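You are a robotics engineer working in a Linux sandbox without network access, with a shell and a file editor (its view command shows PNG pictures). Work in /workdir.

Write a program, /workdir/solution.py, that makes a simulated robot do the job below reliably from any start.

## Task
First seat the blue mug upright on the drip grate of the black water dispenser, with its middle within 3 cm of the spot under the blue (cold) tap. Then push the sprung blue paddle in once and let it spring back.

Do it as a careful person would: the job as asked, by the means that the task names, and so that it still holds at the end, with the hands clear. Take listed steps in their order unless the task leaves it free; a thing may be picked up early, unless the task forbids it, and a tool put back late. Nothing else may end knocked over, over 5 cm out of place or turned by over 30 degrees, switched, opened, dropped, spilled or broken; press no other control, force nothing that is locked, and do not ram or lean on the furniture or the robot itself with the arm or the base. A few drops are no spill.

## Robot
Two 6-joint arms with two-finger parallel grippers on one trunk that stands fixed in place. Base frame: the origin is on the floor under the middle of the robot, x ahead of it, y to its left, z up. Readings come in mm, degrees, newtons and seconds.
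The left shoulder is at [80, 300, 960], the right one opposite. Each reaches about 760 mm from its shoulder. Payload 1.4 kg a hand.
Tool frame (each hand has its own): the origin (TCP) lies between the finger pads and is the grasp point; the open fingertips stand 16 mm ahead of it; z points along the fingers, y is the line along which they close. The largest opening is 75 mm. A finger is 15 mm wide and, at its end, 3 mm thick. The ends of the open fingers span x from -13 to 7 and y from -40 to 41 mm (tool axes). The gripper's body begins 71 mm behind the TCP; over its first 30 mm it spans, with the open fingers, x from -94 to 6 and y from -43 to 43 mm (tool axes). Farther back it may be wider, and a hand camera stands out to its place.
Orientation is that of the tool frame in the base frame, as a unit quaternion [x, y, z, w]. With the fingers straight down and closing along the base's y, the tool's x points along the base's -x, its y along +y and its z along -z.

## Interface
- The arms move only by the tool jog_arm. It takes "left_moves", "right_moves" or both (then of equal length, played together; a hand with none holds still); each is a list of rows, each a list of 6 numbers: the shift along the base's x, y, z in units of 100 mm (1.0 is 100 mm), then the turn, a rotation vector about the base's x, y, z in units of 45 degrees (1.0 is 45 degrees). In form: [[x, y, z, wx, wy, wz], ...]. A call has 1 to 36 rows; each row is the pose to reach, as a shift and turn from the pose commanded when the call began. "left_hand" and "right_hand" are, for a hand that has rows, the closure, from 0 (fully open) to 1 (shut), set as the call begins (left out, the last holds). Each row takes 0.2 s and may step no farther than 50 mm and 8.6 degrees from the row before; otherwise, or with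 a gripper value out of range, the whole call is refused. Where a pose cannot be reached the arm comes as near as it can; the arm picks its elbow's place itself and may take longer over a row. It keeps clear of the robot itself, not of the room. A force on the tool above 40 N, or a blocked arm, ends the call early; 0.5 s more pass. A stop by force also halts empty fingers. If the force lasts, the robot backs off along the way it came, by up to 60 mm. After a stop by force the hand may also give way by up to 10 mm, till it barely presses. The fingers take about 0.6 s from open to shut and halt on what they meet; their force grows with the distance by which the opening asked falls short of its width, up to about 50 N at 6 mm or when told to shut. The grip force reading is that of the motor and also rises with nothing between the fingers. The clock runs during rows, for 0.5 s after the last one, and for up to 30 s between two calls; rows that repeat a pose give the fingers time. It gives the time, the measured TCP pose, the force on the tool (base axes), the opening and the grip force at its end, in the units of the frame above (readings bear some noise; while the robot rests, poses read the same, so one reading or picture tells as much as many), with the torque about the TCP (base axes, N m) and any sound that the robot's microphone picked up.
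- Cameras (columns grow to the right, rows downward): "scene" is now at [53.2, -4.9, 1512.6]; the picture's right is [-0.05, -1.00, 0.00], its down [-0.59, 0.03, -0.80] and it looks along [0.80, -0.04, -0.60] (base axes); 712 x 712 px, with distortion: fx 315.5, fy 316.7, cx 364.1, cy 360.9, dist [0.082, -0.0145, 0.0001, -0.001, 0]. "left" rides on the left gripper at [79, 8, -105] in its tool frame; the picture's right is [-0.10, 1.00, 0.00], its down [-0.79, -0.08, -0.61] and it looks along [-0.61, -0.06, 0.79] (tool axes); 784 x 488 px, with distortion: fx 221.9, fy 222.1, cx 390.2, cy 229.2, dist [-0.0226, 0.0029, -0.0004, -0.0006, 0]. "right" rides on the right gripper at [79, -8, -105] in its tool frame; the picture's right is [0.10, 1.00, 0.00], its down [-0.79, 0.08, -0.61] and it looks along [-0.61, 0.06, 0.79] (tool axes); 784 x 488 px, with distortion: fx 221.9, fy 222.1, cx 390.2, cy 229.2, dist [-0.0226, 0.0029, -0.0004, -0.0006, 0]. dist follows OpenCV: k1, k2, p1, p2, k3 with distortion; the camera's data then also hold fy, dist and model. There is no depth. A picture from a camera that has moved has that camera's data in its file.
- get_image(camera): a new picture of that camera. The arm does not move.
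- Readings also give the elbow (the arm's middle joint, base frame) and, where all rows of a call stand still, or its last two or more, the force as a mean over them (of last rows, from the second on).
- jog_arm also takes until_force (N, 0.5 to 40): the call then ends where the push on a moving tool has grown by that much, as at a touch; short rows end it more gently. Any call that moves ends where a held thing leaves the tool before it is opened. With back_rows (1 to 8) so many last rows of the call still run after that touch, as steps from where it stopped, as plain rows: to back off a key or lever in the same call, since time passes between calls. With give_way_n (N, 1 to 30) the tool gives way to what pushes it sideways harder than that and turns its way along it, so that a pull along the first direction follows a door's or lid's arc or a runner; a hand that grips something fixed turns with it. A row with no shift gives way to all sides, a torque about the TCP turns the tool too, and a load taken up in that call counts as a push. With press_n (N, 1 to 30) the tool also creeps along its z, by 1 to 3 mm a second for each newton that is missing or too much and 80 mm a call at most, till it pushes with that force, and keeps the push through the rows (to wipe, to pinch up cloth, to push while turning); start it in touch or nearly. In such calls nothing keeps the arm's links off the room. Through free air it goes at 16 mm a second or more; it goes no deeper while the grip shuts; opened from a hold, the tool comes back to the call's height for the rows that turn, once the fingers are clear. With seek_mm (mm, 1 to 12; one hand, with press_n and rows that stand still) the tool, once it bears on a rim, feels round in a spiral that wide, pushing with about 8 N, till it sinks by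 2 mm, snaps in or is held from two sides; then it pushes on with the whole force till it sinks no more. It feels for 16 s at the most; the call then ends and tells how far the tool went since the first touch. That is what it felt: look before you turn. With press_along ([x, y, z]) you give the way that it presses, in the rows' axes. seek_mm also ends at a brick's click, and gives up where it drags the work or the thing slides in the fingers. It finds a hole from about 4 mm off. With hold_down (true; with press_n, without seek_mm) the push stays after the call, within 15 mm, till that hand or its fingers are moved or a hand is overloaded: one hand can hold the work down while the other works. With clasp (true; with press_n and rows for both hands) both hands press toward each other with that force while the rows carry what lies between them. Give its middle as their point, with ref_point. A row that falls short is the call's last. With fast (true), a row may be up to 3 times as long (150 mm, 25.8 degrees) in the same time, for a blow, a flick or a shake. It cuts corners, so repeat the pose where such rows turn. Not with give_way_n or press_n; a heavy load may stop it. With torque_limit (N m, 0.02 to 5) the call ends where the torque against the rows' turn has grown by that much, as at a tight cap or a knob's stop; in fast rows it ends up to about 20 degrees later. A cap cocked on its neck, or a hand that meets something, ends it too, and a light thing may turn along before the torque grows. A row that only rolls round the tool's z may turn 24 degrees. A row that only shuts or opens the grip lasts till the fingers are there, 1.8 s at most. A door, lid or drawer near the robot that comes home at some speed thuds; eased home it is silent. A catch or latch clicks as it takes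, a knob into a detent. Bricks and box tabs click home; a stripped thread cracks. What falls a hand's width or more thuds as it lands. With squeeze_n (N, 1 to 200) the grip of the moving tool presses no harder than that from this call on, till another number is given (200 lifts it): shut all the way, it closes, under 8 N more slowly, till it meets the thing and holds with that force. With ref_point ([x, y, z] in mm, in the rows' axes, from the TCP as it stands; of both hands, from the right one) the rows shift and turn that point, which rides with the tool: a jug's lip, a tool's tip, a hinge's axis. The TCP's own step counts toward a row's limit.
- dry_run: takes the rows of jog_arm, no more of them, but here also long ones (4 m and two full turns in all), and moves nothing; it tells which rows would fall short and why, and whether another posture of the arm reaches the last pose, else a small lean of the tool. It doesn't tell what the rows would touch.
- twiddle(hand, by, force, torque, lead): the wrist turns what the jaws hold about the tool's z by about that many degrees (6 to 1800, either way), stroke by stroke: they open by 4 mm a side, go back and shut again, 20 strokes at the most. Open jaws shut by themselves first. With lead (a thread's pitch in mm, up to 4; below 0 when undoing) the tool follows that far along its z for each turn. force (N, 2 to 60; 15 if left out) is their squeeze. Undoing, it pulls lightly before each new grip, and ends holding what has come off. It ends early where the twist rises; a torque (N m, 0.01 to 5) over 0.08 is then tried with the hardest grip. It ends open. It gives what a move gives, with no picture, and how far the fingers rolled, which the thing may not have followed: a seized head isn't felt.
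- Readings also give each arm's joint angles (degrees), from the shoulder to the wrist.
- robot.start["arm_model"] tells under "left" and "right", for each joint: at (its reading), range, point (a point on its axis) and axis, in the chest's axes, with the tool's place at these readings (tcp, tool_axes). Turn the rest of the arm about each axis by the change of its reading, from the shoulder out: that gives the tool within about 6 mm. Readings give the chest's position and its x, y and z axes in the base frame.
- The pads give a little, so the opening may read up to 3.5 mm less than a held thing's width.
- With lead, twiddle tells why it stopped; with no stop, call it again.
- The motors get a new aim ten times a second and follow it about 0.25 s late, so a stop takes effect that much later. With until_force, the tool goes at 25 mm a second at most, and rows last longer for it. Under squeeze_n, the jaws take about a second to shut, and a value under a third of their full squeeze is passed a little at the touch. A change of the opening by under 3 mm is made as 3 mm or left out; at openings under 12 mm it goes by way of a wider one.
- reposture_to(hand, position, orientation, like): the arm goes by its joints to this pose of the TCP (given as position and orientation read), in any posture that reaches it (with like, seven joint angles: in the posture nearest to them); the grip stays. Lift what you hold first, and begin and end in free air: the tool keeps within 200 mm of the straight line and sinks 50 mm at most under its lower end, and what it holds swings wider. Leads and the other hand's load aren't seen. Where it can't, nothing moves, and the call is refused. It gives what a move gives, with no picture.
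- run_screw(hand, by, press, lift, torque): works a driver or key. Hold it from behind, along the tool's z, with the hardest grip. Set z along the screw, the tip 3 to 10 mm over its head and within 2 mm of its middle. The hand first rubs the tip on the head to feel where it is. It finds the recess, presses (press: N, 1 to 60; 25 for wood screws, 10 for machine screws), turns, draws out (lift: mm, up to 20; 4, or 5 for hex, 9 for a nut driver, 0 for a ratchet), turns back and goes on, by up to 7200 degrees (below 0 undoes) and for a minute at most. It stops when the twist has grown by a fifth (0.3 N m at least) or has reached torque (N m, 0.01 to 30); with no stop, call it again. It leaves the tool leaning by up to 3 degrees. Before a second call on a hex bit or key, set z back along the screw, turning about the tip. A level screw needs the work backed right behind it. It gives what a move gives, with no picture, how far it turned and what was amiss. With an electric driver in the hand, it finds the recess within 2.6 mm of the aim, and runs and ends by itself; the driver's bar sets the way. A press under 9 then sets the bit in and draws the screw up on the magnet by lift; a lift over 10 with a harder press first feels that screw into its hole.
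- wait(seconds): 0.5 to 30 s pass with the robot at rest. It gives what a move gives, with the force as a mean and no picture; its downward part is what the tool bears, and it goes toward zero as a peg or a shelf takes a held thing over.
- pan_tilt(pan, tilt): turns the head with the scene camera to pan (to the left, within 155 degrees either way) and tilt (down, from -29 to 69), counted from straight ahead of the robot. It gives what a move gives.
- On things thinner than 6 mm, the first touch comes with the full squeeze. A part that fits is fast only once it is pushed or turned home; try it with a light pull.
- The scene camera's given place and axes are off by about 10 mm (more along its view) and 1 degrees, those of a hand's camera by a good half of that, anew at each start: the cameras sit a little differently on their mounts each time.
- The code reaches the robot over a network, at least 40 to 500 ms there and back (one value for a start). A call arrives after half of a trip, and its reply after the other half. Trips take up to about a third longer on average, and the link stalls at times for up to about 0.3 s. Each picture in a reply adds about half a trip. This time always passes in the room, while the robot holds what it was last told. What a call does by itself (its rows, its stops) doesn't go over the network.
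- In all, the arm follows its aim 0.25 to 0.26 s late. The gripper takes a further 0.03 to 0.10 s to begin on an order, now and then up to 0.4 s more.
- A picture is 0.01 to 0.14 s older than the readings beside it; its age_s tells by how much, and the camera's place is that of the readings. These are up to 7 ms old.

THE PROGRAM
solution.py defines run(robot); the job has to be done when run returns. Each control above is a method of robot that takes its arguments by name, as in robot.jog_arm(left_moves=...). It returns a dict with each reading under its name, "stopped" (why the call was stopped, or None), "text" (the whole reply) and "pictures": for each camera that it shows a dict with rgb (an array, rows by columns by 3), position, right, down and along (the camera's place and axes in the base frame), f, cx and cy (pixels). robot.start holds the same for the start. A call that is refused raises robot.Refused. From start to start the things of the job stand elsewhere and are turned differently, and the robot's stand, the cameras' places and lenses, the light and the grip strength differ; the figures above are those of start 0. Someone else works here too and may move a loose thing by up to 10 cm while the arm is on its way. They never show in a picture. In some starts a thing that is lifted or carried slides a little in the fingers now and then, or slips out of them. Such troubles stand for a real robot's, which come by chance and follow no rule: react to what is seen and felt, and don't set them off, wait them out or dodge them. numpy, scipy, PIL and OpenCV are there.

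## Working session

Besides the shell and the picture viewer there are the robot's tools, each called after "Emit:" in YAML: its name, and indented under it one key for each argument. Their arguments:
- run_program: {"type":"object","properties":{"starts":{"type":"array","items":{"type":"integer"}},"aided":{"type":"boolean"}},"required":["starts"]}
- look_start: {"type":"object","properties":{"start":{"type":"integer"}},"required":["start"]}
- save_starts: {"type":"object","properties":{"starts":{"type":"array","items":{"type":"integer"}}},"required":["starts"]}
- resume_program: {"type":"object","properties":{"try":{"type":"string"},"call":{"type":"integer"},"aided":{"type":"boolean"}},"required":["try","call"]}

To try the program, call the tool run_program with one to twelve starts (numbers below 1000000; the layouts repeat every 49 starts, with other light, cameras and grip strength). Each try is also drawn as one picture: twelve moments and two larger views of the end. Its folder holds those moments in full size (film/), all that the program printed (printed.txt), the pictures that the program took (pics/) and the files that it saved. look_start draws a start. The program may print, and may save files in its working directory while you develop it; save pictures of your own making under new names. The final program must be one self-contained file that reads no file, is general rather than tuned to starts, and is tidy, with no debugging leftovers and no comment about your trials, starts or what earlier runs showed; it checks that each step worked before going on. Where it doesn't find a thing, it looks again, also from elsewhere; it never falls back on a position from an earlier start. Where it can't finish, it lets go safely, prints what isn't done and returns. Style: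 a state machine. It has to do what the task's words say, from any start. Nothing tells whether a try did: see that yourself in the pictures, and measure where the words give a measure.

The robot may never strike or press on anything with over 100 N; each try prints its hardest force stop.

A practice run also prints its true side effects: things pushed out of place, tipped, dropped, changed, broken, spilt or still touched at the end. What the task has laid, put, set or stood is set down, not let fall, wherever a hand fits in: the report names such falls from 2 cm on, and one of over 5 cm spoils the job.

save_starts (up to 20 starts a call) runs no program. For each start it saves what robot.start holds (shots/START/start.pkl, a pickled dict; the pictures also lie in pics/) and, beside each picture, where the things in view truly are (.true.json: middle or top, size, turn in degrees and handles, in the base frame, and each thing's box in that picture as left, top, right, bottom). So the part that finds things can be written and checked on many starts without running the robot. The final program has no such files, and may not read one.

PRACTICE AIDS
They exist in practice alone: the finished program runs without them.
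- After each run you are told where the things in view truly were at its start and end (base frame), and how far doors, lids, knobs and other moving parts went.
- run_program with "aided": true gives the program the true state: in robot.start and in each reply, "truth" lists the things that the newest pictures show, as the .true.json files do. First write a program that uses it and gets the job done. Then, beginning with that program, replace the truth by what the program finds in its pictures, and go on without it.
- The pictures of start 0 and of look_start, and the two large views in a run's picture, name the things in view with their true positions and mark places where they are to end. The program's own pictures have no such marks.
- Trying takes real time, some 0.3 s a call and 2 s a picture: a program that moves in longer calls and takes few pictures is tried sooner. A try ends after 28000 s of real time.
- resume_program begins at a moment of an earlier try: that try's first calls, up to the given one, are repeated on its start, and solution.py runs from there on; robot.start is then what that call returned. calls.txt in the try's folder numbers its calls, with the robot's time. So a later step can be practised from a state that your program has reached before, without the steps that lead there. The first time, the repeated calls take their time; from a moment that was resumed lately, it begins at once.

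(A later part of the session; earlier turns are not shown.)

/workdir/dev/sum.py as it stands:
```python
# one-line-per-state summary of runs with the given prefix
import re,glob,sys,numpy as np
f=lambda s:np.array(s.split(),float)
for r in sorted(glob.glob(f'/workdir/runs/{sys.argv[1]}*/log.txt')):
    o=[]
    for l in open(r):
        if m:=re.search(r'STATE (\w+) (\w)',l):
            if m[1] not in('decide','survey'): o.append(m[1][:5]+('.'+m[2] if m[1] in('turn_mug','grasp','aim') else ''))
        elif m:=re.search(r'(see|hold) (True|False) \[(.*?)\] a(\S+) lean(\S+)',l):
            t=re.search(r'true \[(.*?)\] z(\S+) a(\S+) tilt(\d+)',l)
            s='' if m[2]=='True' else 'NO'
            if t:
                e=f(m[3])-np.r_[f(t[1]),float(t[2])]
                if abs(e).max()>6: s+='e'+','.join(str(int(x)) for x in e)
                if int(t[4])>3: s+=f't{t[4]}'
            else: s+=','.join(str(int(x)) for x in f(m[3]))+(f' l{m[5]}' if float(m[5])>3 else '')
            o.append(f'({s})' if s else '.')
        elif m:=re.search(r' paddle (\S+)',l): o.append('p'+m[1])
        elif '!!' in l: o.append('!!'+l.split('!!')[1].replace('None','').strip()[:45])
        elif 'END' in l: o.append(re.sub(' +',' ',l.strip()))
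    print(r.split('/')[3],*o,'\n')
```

Emit:
run_program:
  starts: [226,227,229,230,233,238,241,242,244,215,237,199]

```text
start 226: the program ran to its end; ended at 101 s after 64 calls; force stops 0; side effects: none; picture: runs/031_start226/film.png
truly, at the start (base frame, mm): mug middle [606.0, -107.0, 970.0], turned -87.0 degrees; cold water drip grate top [734.0, -50.0, 962.0], turned -87.0 degrees; cold water paddle middle [680.0, -52.0, 1186.0], turned to -0.0 degrees (shut 0.0, open 9.0); cup lid middle [698.0, 283.0, 933.0], turned 101.0 degrees; cup lid middle [698.0, 283.0, 942.0], turned 25.0 degrees; cup lid middle [698.0, 283.0, 951.0], turned 137.0 degrees; cup lid middle [698.0, 283.0, 960.0], turned 84.0 degrees; cup lid middle [698.0, 283.0, 969.0], turned 170.0 degrees; cup lid middle [698.0, 283.0, 978.0], turned -157.0 degrees; cup lid middle [698.0, 283.0, 986.0], turned -56.0 degrees; cup lid middle [698.0, 283.0, 995.0], turned -156.0 degrees; cup lid middle [698.0, 283.0, 1004.0], turned -130.0 degrees; cup lid middle [698.0, 283.0, 1013.0], turned 131.0 degrees; cup lid middle [698.0, 283.0, 1022.0], turned -127.0 degrees; cup lid middle [698.0, 283.0, 1031.0], turned 102.0 degrees; cup lid middle [698.0, 283.0, 1040.0], turned 174.0 degrees
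truly, at the end (base frame, mm): mug middle [725.0, -50.0, 1010.0], turned -167.0 degrees; cold water drip grate top [734.0, -50.0, 962.0], turned -87.0 degrees; cold water paddle middle [680.0, -52.0, 1186.0], turned to -0.0 degrees (shut 0.0, open 9.0); cup lid middle [698.0, 283.0, 1076.0], turned -22.0 degrees; cup lid middle [698.0, 283.0, 1067.0], turned -169.0 degrees; cup lid middle [698.0, 283.0, 1058.0], turned -166.0 degrees; cup lid middle [698.0, 283.0, 1049.0], turned 61.0 degrees; cup lid middle [698.0, 283.0, 1040.0], turned 174.0 degrees; cup lid middle [698.0, 283.0, 1031.0], turned 102.0 degrees; cup lid middle [698.0, 283.0, 1022.0], turned -127.0 degrees; cup lid middle [698.0, 283.0, 1013.0], turned 131.0 degrees; cup lid middle [698.0, 283.0, 1004.0], turned -130.0 degrees; cup lid middle [698.0, 283.0, 995.0], turned -156.0 degrees; cup lid middle [698.0, 283.0, 986.0], turned -56.0 degrees; cup lid middle [698.0, 283.0, 978.0], turned -157.0 degrees; cup lid middle [698.0, 283.0, 969.0], turned 170.0 degrees
truly, parts that move: cold water paddle turns from 0 (shut) to 9 (open) degrees: -0 at the start, -0 to 9 on the way, -0 at the end; coffee drawer slides from 0 (shut) to 360 (open) mm: 0 at the start, 0 to 0 on the way, 0 at the end; hot water paddle turns from 0 (shut) to 9 (open) degrees: -0 at the start, -0 to -0 on the way, -0 at the end; hot water safety key slides from 0 (shut) to 3 (open) mm: -0 at the start, -0 to -0 on the way, -0 at the end; carafe regular key slides from 0 (shut) to 3 (open) mm: -0 at the start, -0 to -0 on the way, -0 at the end; large regular key slides from 0 (shut) to 3 (open) mm: -0 at the start, -0 to -0 on the way, -0 at the end; coffee stop key slides from 0 (shut) to 3 (open) mm: -0 at the start, -0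 to -0 on the way, -0 at the end; small regular key slides from 0 (shut) to 3 (open) mm: -0 at the start, -0 to -0 on the way, -0 at the end
Done: the mug stands under the cold tap, and the paddle was pushed once.

start 227: the program ran to its end; ended at 109 s after 88 calls; force stops 0; side effects: none; picture: runs/031_start227/film.png
truly, at the start (base frame, mm): mug middle [536.0, -216.0, 971.0], turned -95.0 degrees; cold water drip grate top [685.0, -57.0, 963.0], turned -95.0 degrees; cold water paddle middle [631.0, -52.0, 1187.0], turned to -0.0 degrees (shut 0.0, open 9.0); cup lid middle [698.0, 277.0, 934.0], turned 92.0 degrees; cup lid middle [698.0, 277.0, 943.0], turned 17.0 degrees; cup lid middle [698.0, 277.0, 952.0], turned 129.0 degrees; cup lid middle [698.0, 277.0, 961.0], turned 75.0 degrees; cup lid middle [698.0, 277.0, 970.0], turned 161.0 degrees; cup lid middle [698.0, 277.0, 979.0], turned -165.0 degrees; cup lid middle [698.0, 277.0, 987.0], turned -65.0 degrees; cup lid middle [698.0, 277.0, 996.0], turned -164.0 degrees; cup lid middle [698.0, 277.0, 1005.0], turned -139.0 degrees; cup lid middle [698.0, 277.0, 1014.0], turned 122.0 degrees; cup lid middle [698.0, 277.0, 1023.0], turned -135.0 degrees; cup lid middle [698.0, 277.0, 1032.0], turned 94.0 degrees; cup lid middle [698.0, 277.0, 1041.0], turned 165.0 degrees
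truly, at the end (base frame, mm): mug middle [678.0, -54.0, 1011.0], turned -175.0 degrees; cold water paddle middle [631.0, -52.0, 1187.0], turned to -0.0 degrees (shut 0.0, open 9.0); stirrer pot middle [617.0, -642.0, 991.0], turned -115.0 degrees; stirrer middle [612.0, -656.0, 992.0], turned 112.0 degrees; stirrer middle [616.0, -673.0, 996.0], turned 93.0 degrees; carafe decaf key middle [587.0, -498.0, 1355.0], slid to -0.0 (shut 0.0, open 3.0); stirrer middle [642.0, -660.0, 996.0], turned 144.0 degrees; coffee stop key middle [597.0, -388.0, 1363.0], slid to -0.0 (shut 0.0, open 3.0); large decaf key middle [587.0, -498.0, 1384.0], slid to -0.0 (shut 0.0, open 3.0); cup lid middle [698.0, 277.0, 1059.0], turned -174.0 degrees; cup lid middle [698.0, 277.0, 1068.0], turned -178.0 degrees; cup lid middle [698.0, 277.0, 1050.0], turned 52.0 degrees; cup lid middle [698.0, 277.0, 1077.0], turned -31.0 degrees; cup lid middle [698.0, 277.0, 1041.0], turned 165.0 degrees; cup lid middle [698.0, 277.0, 1032.0], turned 94.0 degrees; cup lid middle [698.0, 277.0, 1023.0], turned -135.0 degrees
truly, parts that move: cold water paddle turns from 0 (shut) to 9 (open) degrees: -0 at the start, -0 to 9 on the way, -0 at the end; coffee drawer slides from 0 (shut) to 360 (open) mm: 0 at the start, 0 to 0 on the way, 0 at the end; carafe decaf key slides from 0 (shut) to 3 (open) mm: -0 at the start, -0 to -0 on the way, -0 at the end; coffee stop key slides from 0 (shut) to 3 (open) mm: -0 at the start, -0 to -0 on the way, -0 at the end; large decaf key slides from 0 (shut) to 3 (open) mm: -0 at the start, -0 to -0 on the way, -0 at the end; hot water paddle turns from 0 (shut) to 9 (open) degrees: -0 at the start, -0 to -0 on the way, -0 at the end; hot water safety key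 slides from 0 (shut) to 3 (open) mm: -0 at the start, -0 to -0 on the way, -0 at the end; carafe regular key slides from 0 (shut) to 3 (open) mm: -0 at the start, -0 to -0 on the way, -0 at the end
Done: the mug stands under the cold tap, and the paddle was pushed once.

start 229: the program ran to its end; ended at 122 s after 76 calls; force stops 0; side effects: none; picture: runs/031_start229/film.png
truly, at the start (base frame, mm): mug middle [584.0, -252.0, 977.0], turned -83.0 degrees; cold water drip grate top [729.0, -28.0, 970.0], turned -83.0 degrees; cold water paddle middle [675.0, -35.0, 1194.0], turned to -0.0 degrees (shut 0.0, open 9.0); cup lid middle [671.0, 301.0, 941.0], turned 105.0 degrees; cup lid middle [671.0, 301.0, 950.0], turned 29.0 degrees; cup lid middle [671.0, 301.0, 959.0], turned 141.0 degrees; cup lid middle [671.0, 301.0, 968.0], turned 88.0 degrees; cup lid middle [671.0, 301.0, 977.0], turned 174.0 degrees; cup lid middle [671.0, 301.0, 985.0], turned -153.0 degrees; cup lid middle [671.0, 301.0, 994.0], turned -52.0 degrees; coffee drawer middle [763.0, -297.0, 765.0], slid to 0.0 (shut 0.0, open 360.0); cup lid middle [671.0, 301.0, 1003.0], turned -152.0 degrees; cup lid middle [671.0, 301.0, 1012.0], turned -127.0 degrees; cup lid middle [671.0, 301.0, 1021.0], turned 134.0 degrees; cup lid middle [671.0, 301.0, 1030.0], turned -123.0 degrees; cup lid middle [671.0, 301.0, 1039.0], turned 106.0 degrees
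truly, at the end (base frame, mm): mug middle [716.0, -35.0, 1017.0], turned -160.0 degrees; cold water drip grate top [729.0, -28.0, 970.0], turned -83.0 degrees; cold water paddle middle [675.0, -35.0, 1194.0], turned to -0.0 degrees (shut 0.0, open 9.0); cup lid middle [671.0, 301.0, 1084.0], turned -19.0 degrees; cup lid middle [671.0, 301.0, 1075.0], turned -166.0 degrees; cup lid middle [671.0, 301.0, 1066.0], turned -162.0 degrees; cup lid middle [671.0, 301.0, 1057.0], turned 64.0 degrees; cup lid middle [671.0, 301.0, 1048.0], turned 178.0 degrees; cup lid middle [671.0, 301.0, 1039.0], turned 106.0 degrees; cup lid middle [671.0, 301.0, 1030.0], turned -123.0 degrees; cup lid middle [671.0, 301.0, 1021.0], turned 134.0 degrees; cup lid middle [671.0, 301.0, 1012.0], turned -127.0 degrees; cup lid middle [671.0, 301.0, 1003.0], turned -152.0 degrees; cup lid middle [671.0, 301.0, 994.0], turned -52.0 degrees; cup lid middle [671.0, 301.0, 985.0], turned -153.0 degrees; creamer cup middle [693.0, 535.0, 1005.0], turned 125.0 degrees
truly, parts that move: cold water paddle turns from 0 (shut) to 9 (open) degrees: -0 at the start, -0 to 9 on the way, -0 at the end; coffee drawer slides from 0 (shut) to 360 (open) mm: 0 at the start, 0 to 0 on the way, 0 at the end; hot water paddle turns from 0 (shut) to 9 (open) degrees: -0 at the start, -0 to -0 on the way, -0 at the end; hot water safety key slides from 0 (shut) to 3 (open) mm: -0 at the start, -0 to -0 on the way, -0 at the end; carafe regular key slides from 0 (shut) to 3 (open) mm: -0 at the start, -0 to -0 on the way, -0 at the end; coffee stop key slides from 0 (shut) to 3 (open) mm: -0 at the start, -0 to -0 on the way, -0 at the end; cup drawer slides from 0 (shut) to 360 (open) mm: 0 at the start, 0 to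 0 on the way, 0 at the end; large regular key slides from 0 (shut) to 3 (open) mm: -0 at the start, -0 to -0 on the way, -0 at the end
Done: the mug stands under the cold tap, and the paddle was pushed once.

start 230: the program ran to its end; ended at 76 s after 57 calls; force stops 0; side effects: none; picture: runs/031_start230/film.png
truly, at the start (base frame, mm): mug middle [574.0, -73.0, 974.0], turned -94.0 degrees; cold water drip grate top [697.0, -115.0, 966.0], turned -94.0 degrees; cold water paddle middle [644.0, -111.0, 1190.0], turned to -0.0 degrees (shut 0.0, open 9.0); cup lid middle [705.0, 219.0, 937.0], turned 93.0 degrees; cup lid middle [705.0, 219.0, 946.0], turned 17.0 degrees; cup lid middle [705.0, 219.0, 955.0], turned 130.0 degrees; cup lid middle [705.0, 219.0, 964.0], turned 76.0 degrees; cup lid middle [705.0, 219.0, 973.0], turned 162.0 degrees; cup lid middle [705.0, 219.0, 982.0], turned -164.0 degrees; cup lid middle [705.0, 219.0, 991.0], turned -64.0 degrees; cup lid middle [705.0, 219.0, 1000.0], turned -163.0 degrees; cup lid middle [705.0, 219.0, 1009.0], turned -138.0 degrees; cup lid middle [705.0, 219.0, 1018.0], turned 123.0 degrees; cup lid middle [705.0, 219.0, 1026.0], turned -134.0 degrees; cup lid middle [705.0, 219.0, 1035.0], turned 95.0 degrees; cup lid middle [705.0, 219.0, 1044.0], turned 166.0 degrees
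truly, at the end (base frame, mm): mug middle [689.0, -112.0, 1014.0], turned -175.0 degrees; cold water drip grate top [697.0, -115.0, 966.0], turned -94.0 degrees; cold water paddle middle [644.0, -111.0, 1190.0], turned to -0.0 degrees (shut 0.0, open 9.0); coffee stop key middle [616.0, -448.0, 1366.0], slid to -0.0 (shut 0.0, open 3.0); carafe decaf key middle [607.0, -558.0, 1358.0], slid to -0.0 (shut 0.0, open 3.0); stirrer pot middle [639.0, -701.0, 994.0], turned -114.0 degrees; stirrer middle [635.0, -716.0, 996.0], turned 113.0 degrees; carafe regular key middle [624.0, -338.0, 1358.0], slid to -0.0 (shut 0.0, open 3.0)
truly, parts that move: cold water paddle turns from 0 (shut) to 9 (open) degrees: -0 at the start, -0 to 8.8 on the way, -0 at the end; coffee drawer slides from 0 (shut) to 360 (open) mm: 0 at the start, 0 to 0 on the way, 0 at the end; coffee stop key slides from 0 (shut) to 3 (open) mm: -0 at the start, -0 to -0 on the way, -0 at the end; carafe decaf key slides from 0 (shut) to 3 (open) mm: -0 at the start, -0 to -0 on the way, -0 at the end; carafe regular key slides from 0 (shut) to 3 (open) mm: -0 at the start, -0 to -0 on the way, -0 at the end; large decaf key slides from 0 (shut) to 3 (open) mm: -0 at the start, -0 to -0 on the way, -0 at the end; hot water key slides from 0 (shut) to 3 (open) mm: -0 at the start, -0 to -0 on the way, -0 at the end; hot water paddle turns from 0 (shut) to 9 (open) degrees: -0 at the start, -0 to -0 on the way, -0 at the end
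Done: the mug stands under the cold tap, and the paddle was pushed once.

start 233: the program ran to its end; ended at 80 s after 61 calls; force stops 0; side effects: none; picture: runs/031_start233/film.png
truly, at the start (base frame, mm): mug middle [554.0, 49.0, 964.0], turned -96.0 degrees; cold water drip grate top [672.0, -7.0, 957.0], turned -96.0 degrees; cold water paddle middle [618.0, -1.0, 1181.0], turned to -0.0 degrees (shut 0.0, open 9.0); cup lid middle [691.0, 327.0, 928.0], turned 91.0 degrees; cup lid middle [691.0, 327.0, 937.0], turned 16.0 degrees; cup lid middle [691.0, 327.0, 946.0], turned 128.0 degrees; cup lid middle [691.0, 327.0, 955.0], turned 74.0 degrees; cup lid middle [691.0, 327.0, 964.0], turned 160.0 degrees; cup lid middle [691.0, 327.0, 972.0], turned -166.0 degrees; cup lid middle [691.0, 327.0, 981.0], turned -66.0 degrees; cup lid middle [691.0, 327.0, 990.0], turned -165.0 degrees; cup lid middle [691.0, 327.0, 999.0], turned -140.0 degrees; cup lid middle [691.0, 327.0, 1008.0], turned 121.0 degrees; cup lid middle [691.0, 327.0, 1017.0], turned -136.0 degrees; cup lid middle [691.0, 327.0, 1026.0], turned 93.0 degrees; cup lid middle [691.0, 327.0, 1035.0], turned 164.0 degrees
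truly, at the end (base frame, mm): mug middle [665.0, -8.0, 1004.0], turned -177.0 degrees; cold water paddle middle [618.0, -1.0, 1181.0], turned to -0.0 degrees (shut 0.0, open 9.0); stirrer pot middle [594.0, -591.0, 984.0], turned -116.0 degrees; cup lid middle [691.0, 327.0, 1071.0], turned -32.0 degrees; cup lid middle [691.0, 327.0, 1062.0], turned -179.0 degrees; cup lid middle [691.0, 327.0, 1053.0], turned -175.0 degrees; cup lid middle [691.0, 327.0, 1044.0], turned 51.0 degrees; cup lid middle [691.0, 327.0, 1035.0], turned 164.0 degrees; cup lid middle [691.0, 327.0, 1026.0], turned 93.0 degrees; cup lid middle [691.0, 327.0, 1017.0], turned -136.0 degrees; cup lid middle [691.0, 327.0, 1008.0], turned 121.0 degrees; cup lid middle [691.0, 327.0, 999.0], turned -140.0 degrees; cup lid middle [691.0, 327.0, 990.0], turned -165.0 degrees; cup lid middle [691.0, 327.0, 981.0], turned -66.0 degrees; coffee stop key middle [579.0, -337.0, 1357.0], slid to -0.0 (shut 0.0, open 3.0); cup lid middle [691.0, 327.0, 972.0], turned -166.0 degrees
truly, parts that move: cold water paddle turns from 0 (shut) to 9 (open) degrees: -0 at the start, -0 to 8.8 on the way, -0 at the end; coffee drawer slides from 0 (shut) to 360 (open) mm: 0 at the start, 0 to 0 on the way, 0 at the end; coffee stop key slides from 0 (shut) to 3 (open) mm: -0 at the start, -0 to -0 on the way, -0 at the end; hot water paddle turns from 0 (shut) to 9 (open) degrees: -0 at the start, -0 to -0 on the way, -0 at the end; hot water safety key slides from 0 (shut) to 3 (open) mm: -0 at the start, -0 to -0 on the way, -0 at the end; carafe regular key slides from 0 (shut) to 3 (open) mm: -0 at the start, -0 to -0 on the way, -0 at the end; large regular key slides from 0 (shut) to 3 (open) mm: -0 at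 the start, -0 to -0 on the way, -0 at the end; cup drawer slides from 0 (shut) to 360 (open) mm: 0 at the start, 0 to 0 on the way, 0 at the end
Done: the mug stands under the cold tap, and the paddle was pushed once.

start 238: the program ran to its end; ended at 111 s after 61 calls; force stops 0; side effects: none; picture: runs/031_start238/film.png
truly, at the start (base frame, mm): mug middle [629.0, 119.0, 966.0], turned -93.0 degrees; cold water drip grate top [738.0, 38.0, 958.0], turned -93.0 degrees; cold water paddle middle [684.0, 41.0, 1182.0], turned to -0.0 degrees (shut 0.0, open 9.0); cup lid middle [737.0, 373.0, 929.0], turned 95.0 degrees; cup lid middle [737.0, 373.0, 938.0], turned 19.0 degrees; cup lid middle [737.0, 373.0, 947.0], turned 131.0 degrees; cup lid middle [737.0, 373.0, 956.0], turned 78.0 degrees; cup lid middle [737.0, 373.0, 965.0], turned 164.0 degrees; coffee drawer middle [725.0, -232.0, 753.0], slid to 0.0 (shut 0.0, open 360.0); cup lid middle [737.0, 373.0, 974.0], turned -163.0 degrees; cup lid middle [737.0, 373.0, 983.0], turned -62.0 degrees; cup lid middle [737.0, 373.0, 991.0], turned -162.0 degrees; cup lid middle [737.0, 373.0, 1000.0], turned -136.0 degrees; cup lid middle [737.0, 373.0, 1009.0], turned 125.0 degrees; cup lid middle [737.0, 373.0, 1018.0], turned -133.0 degrees; cup lid middle [737.0, 373.0, 1027.0], turned 96.0 degrees
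truly, at the end (base frame, mm): mug middle [726.0, 47.0, 1006.0], turned 177.0 degrees; cold water drip grate top [738.0, 38.0, 958.0], turned -93.0 degrees; cold water paddle middle [684.0, 41.0, 1182.0], turned to -0.0 degrees (shut 0.0, open 9.0); stirrer middle [690.0, -563.0, 987.0], turned 114.0 degrees; stirrer pot middle [695.0, -549.0, 986.0], turned -113.0 degrees; stirrer middle [695.0, -580.0, 991.0], turned 95.0 degrees; stirrer middle [720.0, -566.0, 991.0], turned 146.0 degrees; cup lid middle [737.0, 373.0, 1072.0], turned -28.0 degrees; cup lid middle [737.0, 373.0, 1063.0], turned -175.0 degrees; cup lid middle [737.0, 373.0, 1054.0], turned -172.0 degrees; cup lid middle [737.0, 373.0, 1045.0], turned 54.0 degrees; cup lid middle [737.0, 373.0, 1036.0], turned 168.0 degrees; cup lid middle [737.0, 373.0, 1027.0], turned 96.0 degrees; cup lid middle [737.0, 373.0, 1018.0], turned -133.0 degrees; cup lid middle [737.0, 373.0, 1009.0], turned 125.0 degrees; cup lid middle [737.0, 373.0, 1000.0], turned -136.0 degrees
truly, parts that move: cold water paddle turns from 0 (shut) to 9 (open) degrees: -0 at the start, -0 to 9 on the way, -0 at the end; coffee drawer slides from 0 (shut) to 360 (open) mm: 0 at the start, 0 to 0 on the way, 0 at the end; hot water paddle turns from 0 (shut) to 9 (open) degrees: -0 at the start, -0 to -0 on the way, -0 at the end; hot water safety key slides from 0 (shut) to 3 (open) mm: -0 at the start, -0 to -0 on the way, -0 at the end; cup drawer slides from 0 (shut) to 360 (open) mm: 0 at the start, 0 to 0 on the way, 0 at the end; carafe regular key slides from 0 (shut) to 3 (open) mm: -0 at the start, -0 to -0 on the way, -0 at the end; large regular key slides from 0 (shut) to 3 (open) mm: -0 at the start, -0 to -0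 on the way, -0 at the end; small regular key slides from 0 (shut) to 3 (open) mm: -0 at the start, -0 to -0 on the way, -0 at the end
Done: the mug stands under the cold tap, and the paddle was pushed once.

start 241: the program ran to its end; ended at 116 s after 65 calls; force stops 0; side effects: none; picture: runs/031_start241/film.png
truly, at the start (base frame, mm): mug middle [576.0, -57.0, 975.0], turned -92.0 degrees; cold water drip grate top [734.0, -46.0, 968.0], turned -92.0 degrees; cold water paddle middle [680.0, -44.0, 1191.0], turned to -0.0 degrees (shut 0.0, open 9.0); cup lid middle [728.0, 288.0, 938.0], turned 96.0 degrees; cup lid middle [728.0, 288.0, 947.0], turned 20.0 degrees; cup lid middle [728.0, 288.0, 956.0], turned 132.0 degrees; cup lid middle [728.0, 288.0, 965.0], turned 79.0 degrees; cup lid middle [728.0, 288.0, 974.0], turned 165.0 degrees; cup lid middle [728.0, 288.0, 983.0], turned -162.0 degrees; cup lid middle [728.0, 288.0, 992.0], turned -61.0 degrees; coffee drawer middle [725.0, -317.0, 762.0], slid to 0.0 (shut 0.0, open 360.0); cup lid middle [728.0, 288.0, 1001.0], turned -161.0 degrees; cup lid middle [728.0, 288.0, 1010.0], turned -136.0 degrees; cup lid middle [728.0, 288.0, 1019.0], turned 125.0 degrees; cup lid middle [728.0, 288.0, 1027.0], turned -132.0 degrees; cup lid middle [728.0, 288.0, 1036.0], turned 97.0 degrees
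truly, at the end (base frame, mm): mug middle [726.0, -43.0, 1015.0], turned -172.0 degrees; cold water drip grate top [734.0, -46.0, 968.0], turned -92.0 degrees; cold water paddle middle [680.0, -44.0, 1191.0], turned to -0.0 degrees (shut 0.0, open 9.0); cup lid middle [728.0, 288.0, 1072.0], turned -175.0 degrees; cup lid middle [728.0, 288.0, 1081.0], turned -28.0 degrees; cup lid middle [728.0, 288.0, 1063.0], turned -171.0 degrees; cup lid middle [728.0, 288.0, 1054.0], turned 55.0 degrees; cup lid middle [728.0, 288.0, 1045.0], turned 169.0 degrees; cup lid middle [728.0, 288.0, 1036.0], turned 97.0 degrees; cup lid middle [728.0, 288.0, 1027.0], turned -132.0 degrees; cup lid middle [728.0, 288.0, 1019.0], turned 125.0 degrees
truly, parts that move: cold water paddle turns from 0 (shut) to 9 (open) degrees: -0 at the start, -0 to 8.8 on the way, -0 at the end; coffee drawer slides from 0 (shut) to 360 (open) mm: 0 at the start, 0 to 0 on the way, 0 at the end; hot water paddle turns from 0 (shut) to 9 (open) degrees: -0 at the start, -0 to -0 on the way, -0 at the end; hot water safety key slides from 0 (shut) to 3 (open) mm: -0 at the start, -0 to -0 on the way, -0 at the end; carafe regular key slides from 0 (shut) to 3 (open) mm: -0 at the start, -0 to -0 on the way, -0 at the end; large regular key slides from 0 (shut) to 3 (open) mm: -0 at the start, -0 to -0 on the way, -0 at the end; small regular key slides from 0 (shut) to 3 (open) mm: -0 at the start, -0 to -0 on the way, -0 at the end; cup drawer slides from 0 (shut) to 360 (open) mm: 0 at the start, 0 to 0 on the way, 0 at the end
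Done: the mug stands under the cold tap, and the paddle was pushed once.

start 242: the program ran to its end; ended at 85 s after 58 calls; force stops 0; side effects: none; picture: runs/031_start242/film.png
truly, at the start (base frame, mm): mug middle [580.0, 45.0, 972.0], turned -95.0 degrees; cold water drip grate top [717.0, -79.0, 965.0], turned -95.0 degrees; cold water paddle middle [663.0, -74.0, 1188.0], turned to -0.0 degrees (shut 0.0, open 9.0); coffee drawer middle [692.0, -349.0, 759.0], slid to 0.0 (shut 0.0, open 360.0); cup lid middle [731.0, 255.0, 936.0], turned 92.0 degrees; cup lid middle [731.0, 255.0, 945.0], turned 16.0 degrees; cup lid middle [731.0, 255.0, 954.0], turned 129.0 degrees; cup lid middle [731.0, 255.0, 963.0], turned 75.0 degrees; cup lid middle [731.0, 255.0, 971.0], turned 161.0 degrees; cup lid middle [731.0, 255.0, 980.0], turned -165.0 degrees; cup lid middle [731.0, 255.0, 989.0], turned -65.0 degrees; cup lid middle [731.0, 255.0, 998.0], turned -165.0 degrees; cup lid middle [731.0, 255.0, 1007.0], turned -139.0 degrees; cup lid middle [731.0, 255.0, 1016.0], turned 122.0 degrees; cup lid middle [731.0, 255.0, 1025.0], turned -135.0 degrees; cup lid middle [731.0, 255.0, 1034.0], turned 94.0 degrees
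truly, at the end (base frame, mm): mug middle [708.0, -76.0, 1012.0], turned -175.0 degrees; cold water drip grate top [717.0, -79.0, 965.0], turned -95.0 degrees; cold water paddle middle [663.0, -74.0, 1188.0], turned to -0.0 degrees (shut 0.0, open 9.0); stirrer pot middle [648.0, -664.0, 992.0], turned -115.0 degrees; stirrer middle [643.0, -678.0, 994.0], turned 112.0 degrees; carafe decaf key middle [618.0, -519.0, 1357.0], slid to -0.0 (shut 0.0, open 3.0); stirrer middle [647.0, -694.0, 998.0], turned 92.0 degrees; coffee stop key middle [629.0, -410.0, 1365.0], slid to -0.0 (shut 0.0, open 3.0); stirrer middle [673.0, -682.0, 998.0], turned 144.0 degrees; large decaf key middle [618.0, -519.0, 1386.0], slid to -0.0 (shut 0.0, open 3.0)
truly, parts that move: cold water paddle turns from 0 (shut) to 9 (open) degrees: -0 at the start, -0 to 8.3 on the way, -0 at the end; coffee drawer slides from 0 (shut) to 360 (open) mm: 0 at the start, 0 to 0 on the way, 0 at the end; carafe decaf key slides from 0 (shut) to 3 (open) mm: -0 at the start, -0 to -0 on the way, -0 at the end; coffee stop key slides from 0 (shut) to 3 (open) mm: -0 at the start, -0 to -0 on the way, -0 at the end; large decaf key slides from 0 (shut) to 3 (open) mm: -0 at the start, -0 to -0 on the way, -0 at the end; hot water paddle turns from 0 (shut) to 9 (open) degrees: -0 at the start, -0 to -0 on the way, -0 at the end; hot water safety key slides from 0 (shut) to 3 (open) mm: -0 at the start, -0 to -0 on the way, -0 at the end; carafe regular key slides from 0 (shut) to 3 (open) mm: -0 at the start, -0 to -0 on the way, -0 at the end
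Done: the mug stands under the cold tap, and the paddle was pushed once.

start 244: the program ran to its end; ended at 138 s after 82 calls; force stops 0; side effects: none; picture: runs/031_start244/film.png
truly, at the start (base frame, mm): mug middle [600.0, 22.0, 970.0], turned -95.0 degrees; cold water drip grate top [731.0, 12.0, 962.0], turned -95.0 degrees; cold water paddle middle [677.0, 16.0, 1186.0], turned to -0.0 degrees (shut 0.0, open 9.0); coffee drawer middle [710.0, -259.0, 757.0], slid to 0.0 (shut 0.0, open 360.0); cup lid middle [739.0, 346.0, 933.0], turned 93.0 degrees; cup lid middle [739.0, 346.0, 942.0], turned 17.0 degrees; cup lid middle [739.0, 346.0, 951.0], turned 129.0 degrees; cup lid middle [739.0, 346.0, 960.0], turned 76.0 degrees; cup lid middle [739.0, 346.0, 969.0], turned 162.0 degrees; cup lid middle [739.0, 346.0, 978.0], turned -164.0 degrees; cup lid middle [739.0, 346.0, 987.0], turned -64.0 degrees; cup lid middle [739.0, 346.0, 996.0], turned -164.0 degrees; cup lid middle [739.0, 346.0, 1004.0], turned -138.0 degrees; cup lid middle [739.0, 346.0, 1013.0], turned 123.0 degrees; cup lid middle [739.0, 346.0, 1022.0], turned -134.0 degrees; cup lid middle [739.0, 346.0, 1031.0], turned 95.0 degrees
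truly, at the end (base frame, mm): mug middle [720.0, 16.0, 1010.0], turned -169.0 degrees; cold water drip grate top [731.0, 12.0, 962.0], turned -95.0 degrees; cold water paddle middle [677.0, 16.0, 1186.0], turned to -0.0 degrees (shut 0.0, open 9.0); stirrer middle [667.0, -589.0, 991.0], turned 113.0 degrees; stirrer pot middle [671.0, -574.0, 990.0], turned -115.0 degrees; stirrer middle [671.0, -605.0, 996.0], turned 93.0 degrees; stirrer middle [696.0, -592.0, 996.0], turned 145.0 degrees; carafe decaf key middle [639.0, -430.0, 1354.0], slid to -0.0 (shut 0.0, open 3.0); cup lid middle [739.0, 346.0, 1067.0], turned -177.0 degrees; cup lid middle [739.0, 346.0, 1076.0], turned -30.0 degrees; cup lid middle [739.0, 346.0, 1058.0], turned -173.0 degrees; cup lid middle [739.0, 346.0, 1049.0], turned 53.0 degrees; cup lid middle [739.0, 346.0, 1040.0], turned 166.0 degrees; cup lid middle [739.0, 346.0, 1031.0], turned 95.0 degrees; cup lid middle [739.0, 346.0, 1022.0], turned -134.0 degrees; cup lid middle [739.0, 346.0, 1013.0], turned 123.0 degrees
truly, parts that move: cold water paddle turns from 0 (shut) to 9 (open) degrees: -0 at the start, -0 to 8.7 on the way, -0 at the end; coffee drawer slides from 0 (shut) to 360 (open) mm: 0 at the start, 0 to 0 on the way, 0 at the end; carafe decaf key slides from 0 (shut) to 3 (open) mm: -0 at the start, -0 to -0 on the way, -0 at the end; large decaf key slides from 0 (shut) to 3 (open) mm: -0 at the start, -0 to -0 on the way, -0 at the end; hot water paddle turns from 0 (shut) to 9 (open) degrees: -0 at the start, -0 to -0 on the way, -0 at the end; hot water safety key slides from 0 (shut) to 3 (open) mm: -0 at the start, -0 to -0 on the way, -0 at the end; carafe regular key slides from 0 (shut) to 3 (open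) mm: -0 at the start, -0 to -0 on the way, -0 at the end; large regular key slides from 0 (shut) to 3 (open) mm: -0 at the start, -0 to -0 on the way, -0 at the end
Done: the mug stands under the cold tap, and the paddle was pushed once.

start 215: the program ran to its end; ended at 37 s after 16 calls; force stops 0; side effects: none; picture: runs/031_start215/film.png
truly, at the start (base frame, mm): mug middle [798.0, -162.0, 965.0], turned -48.0 degrees; cold water drip grate top [794.0, 111.0, 957.0], turned -48.0 degrees; cold water paddle middle [754.0, 75.0, 1181.0], turned to -0.0 degrees (shut 0.0, open 9.0); creamer cup middle [418.0, 580.0, 988.0], turned 42.0 degrees; creamer cup middle [394.0, 616.0, 992.0], turned 21.0 degrees; creamer cup middle [442.0, 553.0, 993.0], turned 160.0 degrees; creamer cup middle [415.0, 606.0, 1012.0], turned -27.0 degrees; tea sachet middle [204.0, 688.0, 958.0], turned -48.0 degrees; tea sachet middle [207.0, 692.0, 958.0], turned -48.0 degrees; tea sachet middle [211.0, 694.0, 958.0], turned -48.0 degrees; tea sachet middle [213.0, 698.0, 958.0], turned -48.0 degrees; tea sachet middle [229.0, 711.0, 1029.0], turned -48.0 degrees; creamer cup middle [432.0, 614.0, 979.0], turned -134.0 degrees; tea sachet middle [232.0, 714.0, 1029.0], turned -48.0 degrees; tea sachet middle [236.0, 716.0, 1029.0], turned -48.0 degrees; creamer cup middle [456.0, 585.0, 979.0], turned -54.0 degrees
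truly, at the end (base frame, mm): mug middle [798.0, -162.0, 965.0], turned -48.0 degrees; cold water drip grate top [794.0, 111.0, 957.0], turned -48.0 degrees; cold water paddle middle [754.0, 75.0, 1181.0], turned to -0.0 degrees (shut 0.0, open 9.0); cup lid middle [558.0, 348.0, 1062.0], turned -131.0 degrees; cup lid middle [558.0, 348.0, 1053.0], turned -127.0 degrees; cup lid middle [558.0, 348.0, 1071.0], turned 16.0 degrees; cup lid middle [558.0, 348.0, 1044.0], turned 99.0 degrees; cup lid middle [558.0, 348.0, 1035.0], turned -148.0 degrees; cup lid middle [558.0, 348.0, 1026.0], turned 141.0 degrees; cup lid middle [558.0, 348.0, 1017.0], turned -88.0 degrees; cup lid middle [558.0, 348.0, 1008.0], turned 169.0 degrees; cup lid middle [558.0, 348.0, 999.0], turned -92.0 degrees; cup lid middle [558.0, 348.0, 991.0], turned -117.0 degrees; cup lid middle [558.0, 348.0, 982.0], turned -17.0 degrees; cup lid middle [558.0, 348.0, 973.0], turned -118.0 degrees; cup lid middle [558.0, 348.0, 964.0], turned -151.0 degrees
truly, parts that move: cold water paddle turns from 0 (shut) to 9 (open) degrees: -0 at the start, -0 to -0 on the way, -0 at the end; hot water paddle turns from 0 (shut) to 9 (open) degrees: -0 at the start, -0 to -0 on the way, -0 at the end
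Not done: seating the mug and pushing the paddle (the mug's handle is out of reach).

start 237: the program ran to its end; ended at 138 s after 98 calls; force stops 0; side effects: none; picture: runs/031_start237/film.png
truly, at the start (base frame, mm): mug middle [645.0, 76.0, 982.0], turned -83.0 degrees; cold water drip grate top [787.0, -49.0, 974.0], turned -83.0 degrees; cold water paddle middle [733.0, -56.0, 1198.0], turned to -0.0 degrees (shut 0.0, open 9.0); cup lid middle [730.0, 280.0, 945.0], turned 104.0 degrees; cup lid middle [730.0, 280.0, 954.0], turned 29.0 degrees; cup lid middle [730.0, 280.0, 963.0], turned 141.0 degrees; cup lid middle [730.0, 280.0, 972.0], turned 87.0 degrees; cup lid middle [730.0, 280.0, 981.0], turned 173.0 degrees; cup lid middle [730.0, 280.0, 990.0], turned -153.0 degrees; cup lid middle [730.0, 280.0, 998.0], turned -53.0 degrees; cup lid middle [730.0, 280.0, 1007.0], turned -152.0 degrees; cup lid middle [730.0, 280.0, 1016.0], turned -127.0 degrees; cup lid middle [730.0, 280.0, 1025.0], turned 134.0 degrees; cup lid middle [730.0, 280.0, 1034.0], turned -123.0 degrees; cup lid middle [730.0, 280.0, 1043.0], turned 106.0 degrees; cup lid middle [730.0, 280.0, 1052.0], turned 177.0 degrees
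truly, at the end (base frame, mm): mug middle [769.0, -61.0, 1022.0], turned -163.0 degrees; cold water drip grate top [787.0, -49.0, 974.0], turned -83.0 degrees; cold water paddle middle [733.0, -56.0, 1198.0], turned to -0.0 degrees (shut 0.0, open 9.0)
truly, parts that move: cold water paddle turns from 0 (shut) to 9 (open) degrees: -0 at the start, -0 to 9 on the way, -0 at the end; coffee drawer slides from 0 (shut) to 360 (open) mm: 0 at the start, 0 to 0 on the way, 0 at the end; hot water paddle turns from 0 (shut) to 9 (open) degrees: -0 at the start, -0 to -0 on the way, -0 at the end; hot water safety key slides from 0 (shut) to 3 (open) mm: -0 at the start, -0 to -0 on the way, -0 at the end; carafe regular key slides from 0 (shut) to 3 (open) mm: -0 at the start, -0 to -0 on the way, -0 at the end; large regular key slides from 0 (shut) to 3 (open) mm: -0 at the start, -0 to -0 on the way, -0 at the end; cup drawer slides from 0 (shut) to 360 (open) mm: 0 at the start, 0 to 0 on the way, 0 at the end; small regular key slides from 0 (shut) to 3 (open) mm: -0 at the start, -0 to -0 on the way, -0 at the end
Done: the mug stands under the cold tap, and the paddle was pushed once.

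start 199: the program ran to its end; ended at 92 s after 73 calls; force stops 0; side effects: none; picture: runs/031_start199/film.png
truly, at the start (base frame, mm): mug middle [595.0, 60.0, 977.0], turned -89.0 degrees; cold water drip grate top [731.0, 14.0, 969.0], turned -89.0 degrees; cold water paddle middle [677.0, 13.0, 1193.0], turned to -0.0 degrees (shut 0.0, open 9.0); cup lid middle [707.0, 348.0, 940.0], turned 99.0 degrees; cup lid middle [707.0, 348.0, 949.0], turned 23.0 degrees; cup lid middle [707.0, 348.0, 958.0], turned 135.0 degrees; cup lid middle [707.0, 348.0, 967.0], turned 82.0 degrees; cup lid middle [707.0, 348.0, 976.0], turned 168.0 degrees; cup lid middle [707.0, 348.0, 985.0], turned -159.0 degrees; cup lid middle [707.0, 348.0, 994.0], turned -58.0 degrees; cup lid middle [707.0, 348.0, 1003.0], turned -158.0 degrees; cup lid middle [707.0, 348.0, 1011.0], turned -132.0 degrees; cup lid middle [707.0, 348.0, 1020.0], turned 129.0 degrees; cup lid middle [707.0, 348.0, 1029.0], turned -129.0 degrees; cup lid middle [707.0, 348.0, 1038.0], turned 100.0 degrees; cup lid middle [707.0, 348.0, 1047.0], turned 172.0 degrees
truly, at the end (base frame, mm): mug middle [717.0, 5.0, 1017.0], turned -167.0 degrees; cold water drip grate top [731.0, 14.0, 969.0], turned -89.0 degrees; cold water paddle middle [677.0, 13.0, 1193.0], turned to -0.0 degrees (shut 0.0, open 9.0); cup lid middle [707.0, 348.0, 1083.0], turned -24.0 degrees; cup lid middle [707.0, 348.0, 1074.0], turned -171.0 degrees; cup lid middle [707.0, 348.0, 1065.0], turned -168.0 degrees; cup lid middle [707.0, 348.0, 1056.0], turned 59.0 degrees; cup lid middle [707.0, 348.0, 1047.0], turned 172.0 degrees; cup lid middle [707.0, 348.0, 1038.0], turned 100.0 degrees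; cup lid middle [707.0, 348.0, 1029.0], turned -129.0 degrees; cup lid middle [707.0, 348.0, 1020.0], turned 129.0 degrees; stirrer pot middle [730.0, -575.0, 997.0], turned -109.0 degrees; cup lid middle [707.0, 348.0, 1011.0], turned -132.0 degrees; cup lid middle [707.0, 348.0, 1003.0], turned -158.0 degrees; cup lid middle [707.0, 348.0, 994.0], turned -58.0 degrees; cup lid middle [707.0, 348.0, 985.0], turned -159.0 degrees
truly, parts that move: cold water paddle turns from 0 (shut) to 9 (open) degrees: -0 at the start, -0 to 9 on the way, -0 at the end; coffee drawer slides from 0 (shut) to 360 (open) mm: 0 at the start, 0 to 0 on the way, 0 at the end; hot water paddle turns from 0 (shut) to 9 (open) degrees: -0 at the start, -0 to -0 on the way, -0 at the end; hot water safety key slides from 0 (shut) to 3 (open) mm: -0 at the start, -0 to -0 on the way, -0 at the end; carafe regular key slides from 0 (shut) to 3 (open) mm: -0 at the start, -0 to -0 on the way, -0 at the end; large regular key slides from 0 (shut) to 3 (open) mm: -0 at the start, -0 to -0 on the way, -0 at the end; small regular key slides from 0 (shut) to 3 (open) mm: -0 at the start, -0 to -0 on the way, -0 at the end; cup drawer slides from 0 (shut) to 360 (open) mm: 0 at the start, 0 to 0 on the way, 0 at the end
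Done: the mug stands under the cold tap, and the paddle was pushed once.
```

```bash
cd /workdir && python3 dev/sum.py 031 | sed 's/([-0-9,]*)/./g' | grep .
```

```text
031_start199 searc turn_.r . . . grasp.r . . . lift . carry . (-4,-3,14 l5.3) set_d . look_ . grasp.r . . . slide look_ . aim.r p0.0 p0.0 push p-0.7 p3.5 p6.7 !!['heard: thud'] p8.6 relea p-1.0 searc finis [91.4] END [ 6.4 -5.2 0. ] a-168 lean0.0 cpu 10 
031_start215 searc turn_.r . . . searc [36.8] END [-179.2 -189.2 -40. ] a-81 lean0.0 cpu 7 
031_start226 searc turn_.r . . look_ . turn_.r . . . grasp.r . . . lift (-123,110,-35 l5.4) carry . . set_d . look_ . aim.r p0.0 p0.0 push p0.3 p5.0 p8.8 p9.6 relea p0.3 searc finis [100.4] END [11.9 2.5 0. ] a-170 lean0.0 cpu 11 
031_start227 searc turn_.r . look_ . searc turn_.r . . . grasp.r . . . lift . carry (NO-144,-76,-28 l17.0) recov (NO-144,-75,-28 l17.2) look_ . grasp.r . . . lift . carry . . set_d . look_ . aim.r p0.0 p0.0 push p-0.3 p4.2 p7.4 !!['heard: thud'] p8.7 relea p-0.5 searc finis [109.1] END [14.1 6.2 0. ] a-170 lean0.0 cpu 13 
031_start229 searc turn_.r . . . grasp.r . . . lift . carry . (6,4,17 l3.6) set_d . look_ . grasp.r . . . slide look_ . aim.r p0.0 p0.0 push p-0.0 p4.4 p8.3 !!['heard: thud'] p9.0 relea p-0.1 searc finis [120.8] END [ 7.7 -0.9 0. ] a-165 lean0.0 cpu 9 
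031_start230 searc turn_.r . . . grasp.r . . . lift . carry . . set_d . look_ . aim.r p0.0 p0.0 push p-0.3 p3.6 p7.6 !!['heard: thud'] p8.8 relea p-0.2 searc finis [75.7] END [11.7 6.5 0. ] a-170 lean0.0 cpu 8 
031_start233 searc turn_.r . . . grasp.r . . . lift . carry . . set_d . look_ . aim.r p0.0 p0.0 push p0.0 p2.4 p5.8 p7.7 p8.5 !!['heard: thud'] p9.2 relea p0.3 searc finis [80.0] END [14.1 1.5 0. ] a-170 lean0.0 cpu 8 
031_start237 searc turn_.r . . . grasp.r . . . lift . carry (NO-153,116,-26 l25.4) recov (NO-154,115,-26 l25.7) look_ . grasp.r . . . lift . carry . . . set_d . look_ . grasp.r . . . slide look_ . aim.r p0.0 p0.0 push p-0.0 p6.1 !!['heard: thud'] p9.1 relea p-0.0 searc finis [137.5] END [ 1.6 -6.5 0. ] a-168 lean0.0 cpu 12 
031_start238 searc turn_.l . . . grasp.l . . . lift . carry . . . set_d . look_ . aim.l p0.0 p0.0 push p0.0 p5.1 p8.4 !!['heard: thud'] p9.3 relea p-0.1 searc finis [109.8] END [7.7 7.4 0. ] a-180 lean0.0 cpu 9 
031_start241 searc turn_.r . look_ . turn_.r . . . grasp.r . . . lift . carry . . set_d . look_ . aim.r p0.0 p0.0 push p-1.2 p2.1 p6.1 p7.0 !!['heard: thud'] p7.9 relea p-1.3 searc finis [115.0] END [12.9 5.8 0. ] a-170 lean0.0 cpu 10 
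031_start242 searc turn_.r . . . grasp.r . . . lift . carry . . set_d . look_ . aim.r p0.0 p0.0 push p-0.7 p2.7 p6.0 p8.0 relea p-0.6 searc finis [84.8] END [11.5 5.9 0. ] a-170 lean0.0 cpu 8 
031_start244 searc turn_.r . . . grasp.r . . . lift . carry . (NO-148,-7,-23 l41.9) recov (NO-147,-7,-24 l41.7) look_ . grasp.r . . . lift . carry . . set_d . look_ . aim.r p0.0 p0.0 push p-1.4 p3.1 p6.0 !!['heard: thud'] p8.1 relea p-1.4 searc finis [137.3] END [7.9 8.4 0. ] a-165 lean0.0 cpu 11 
```

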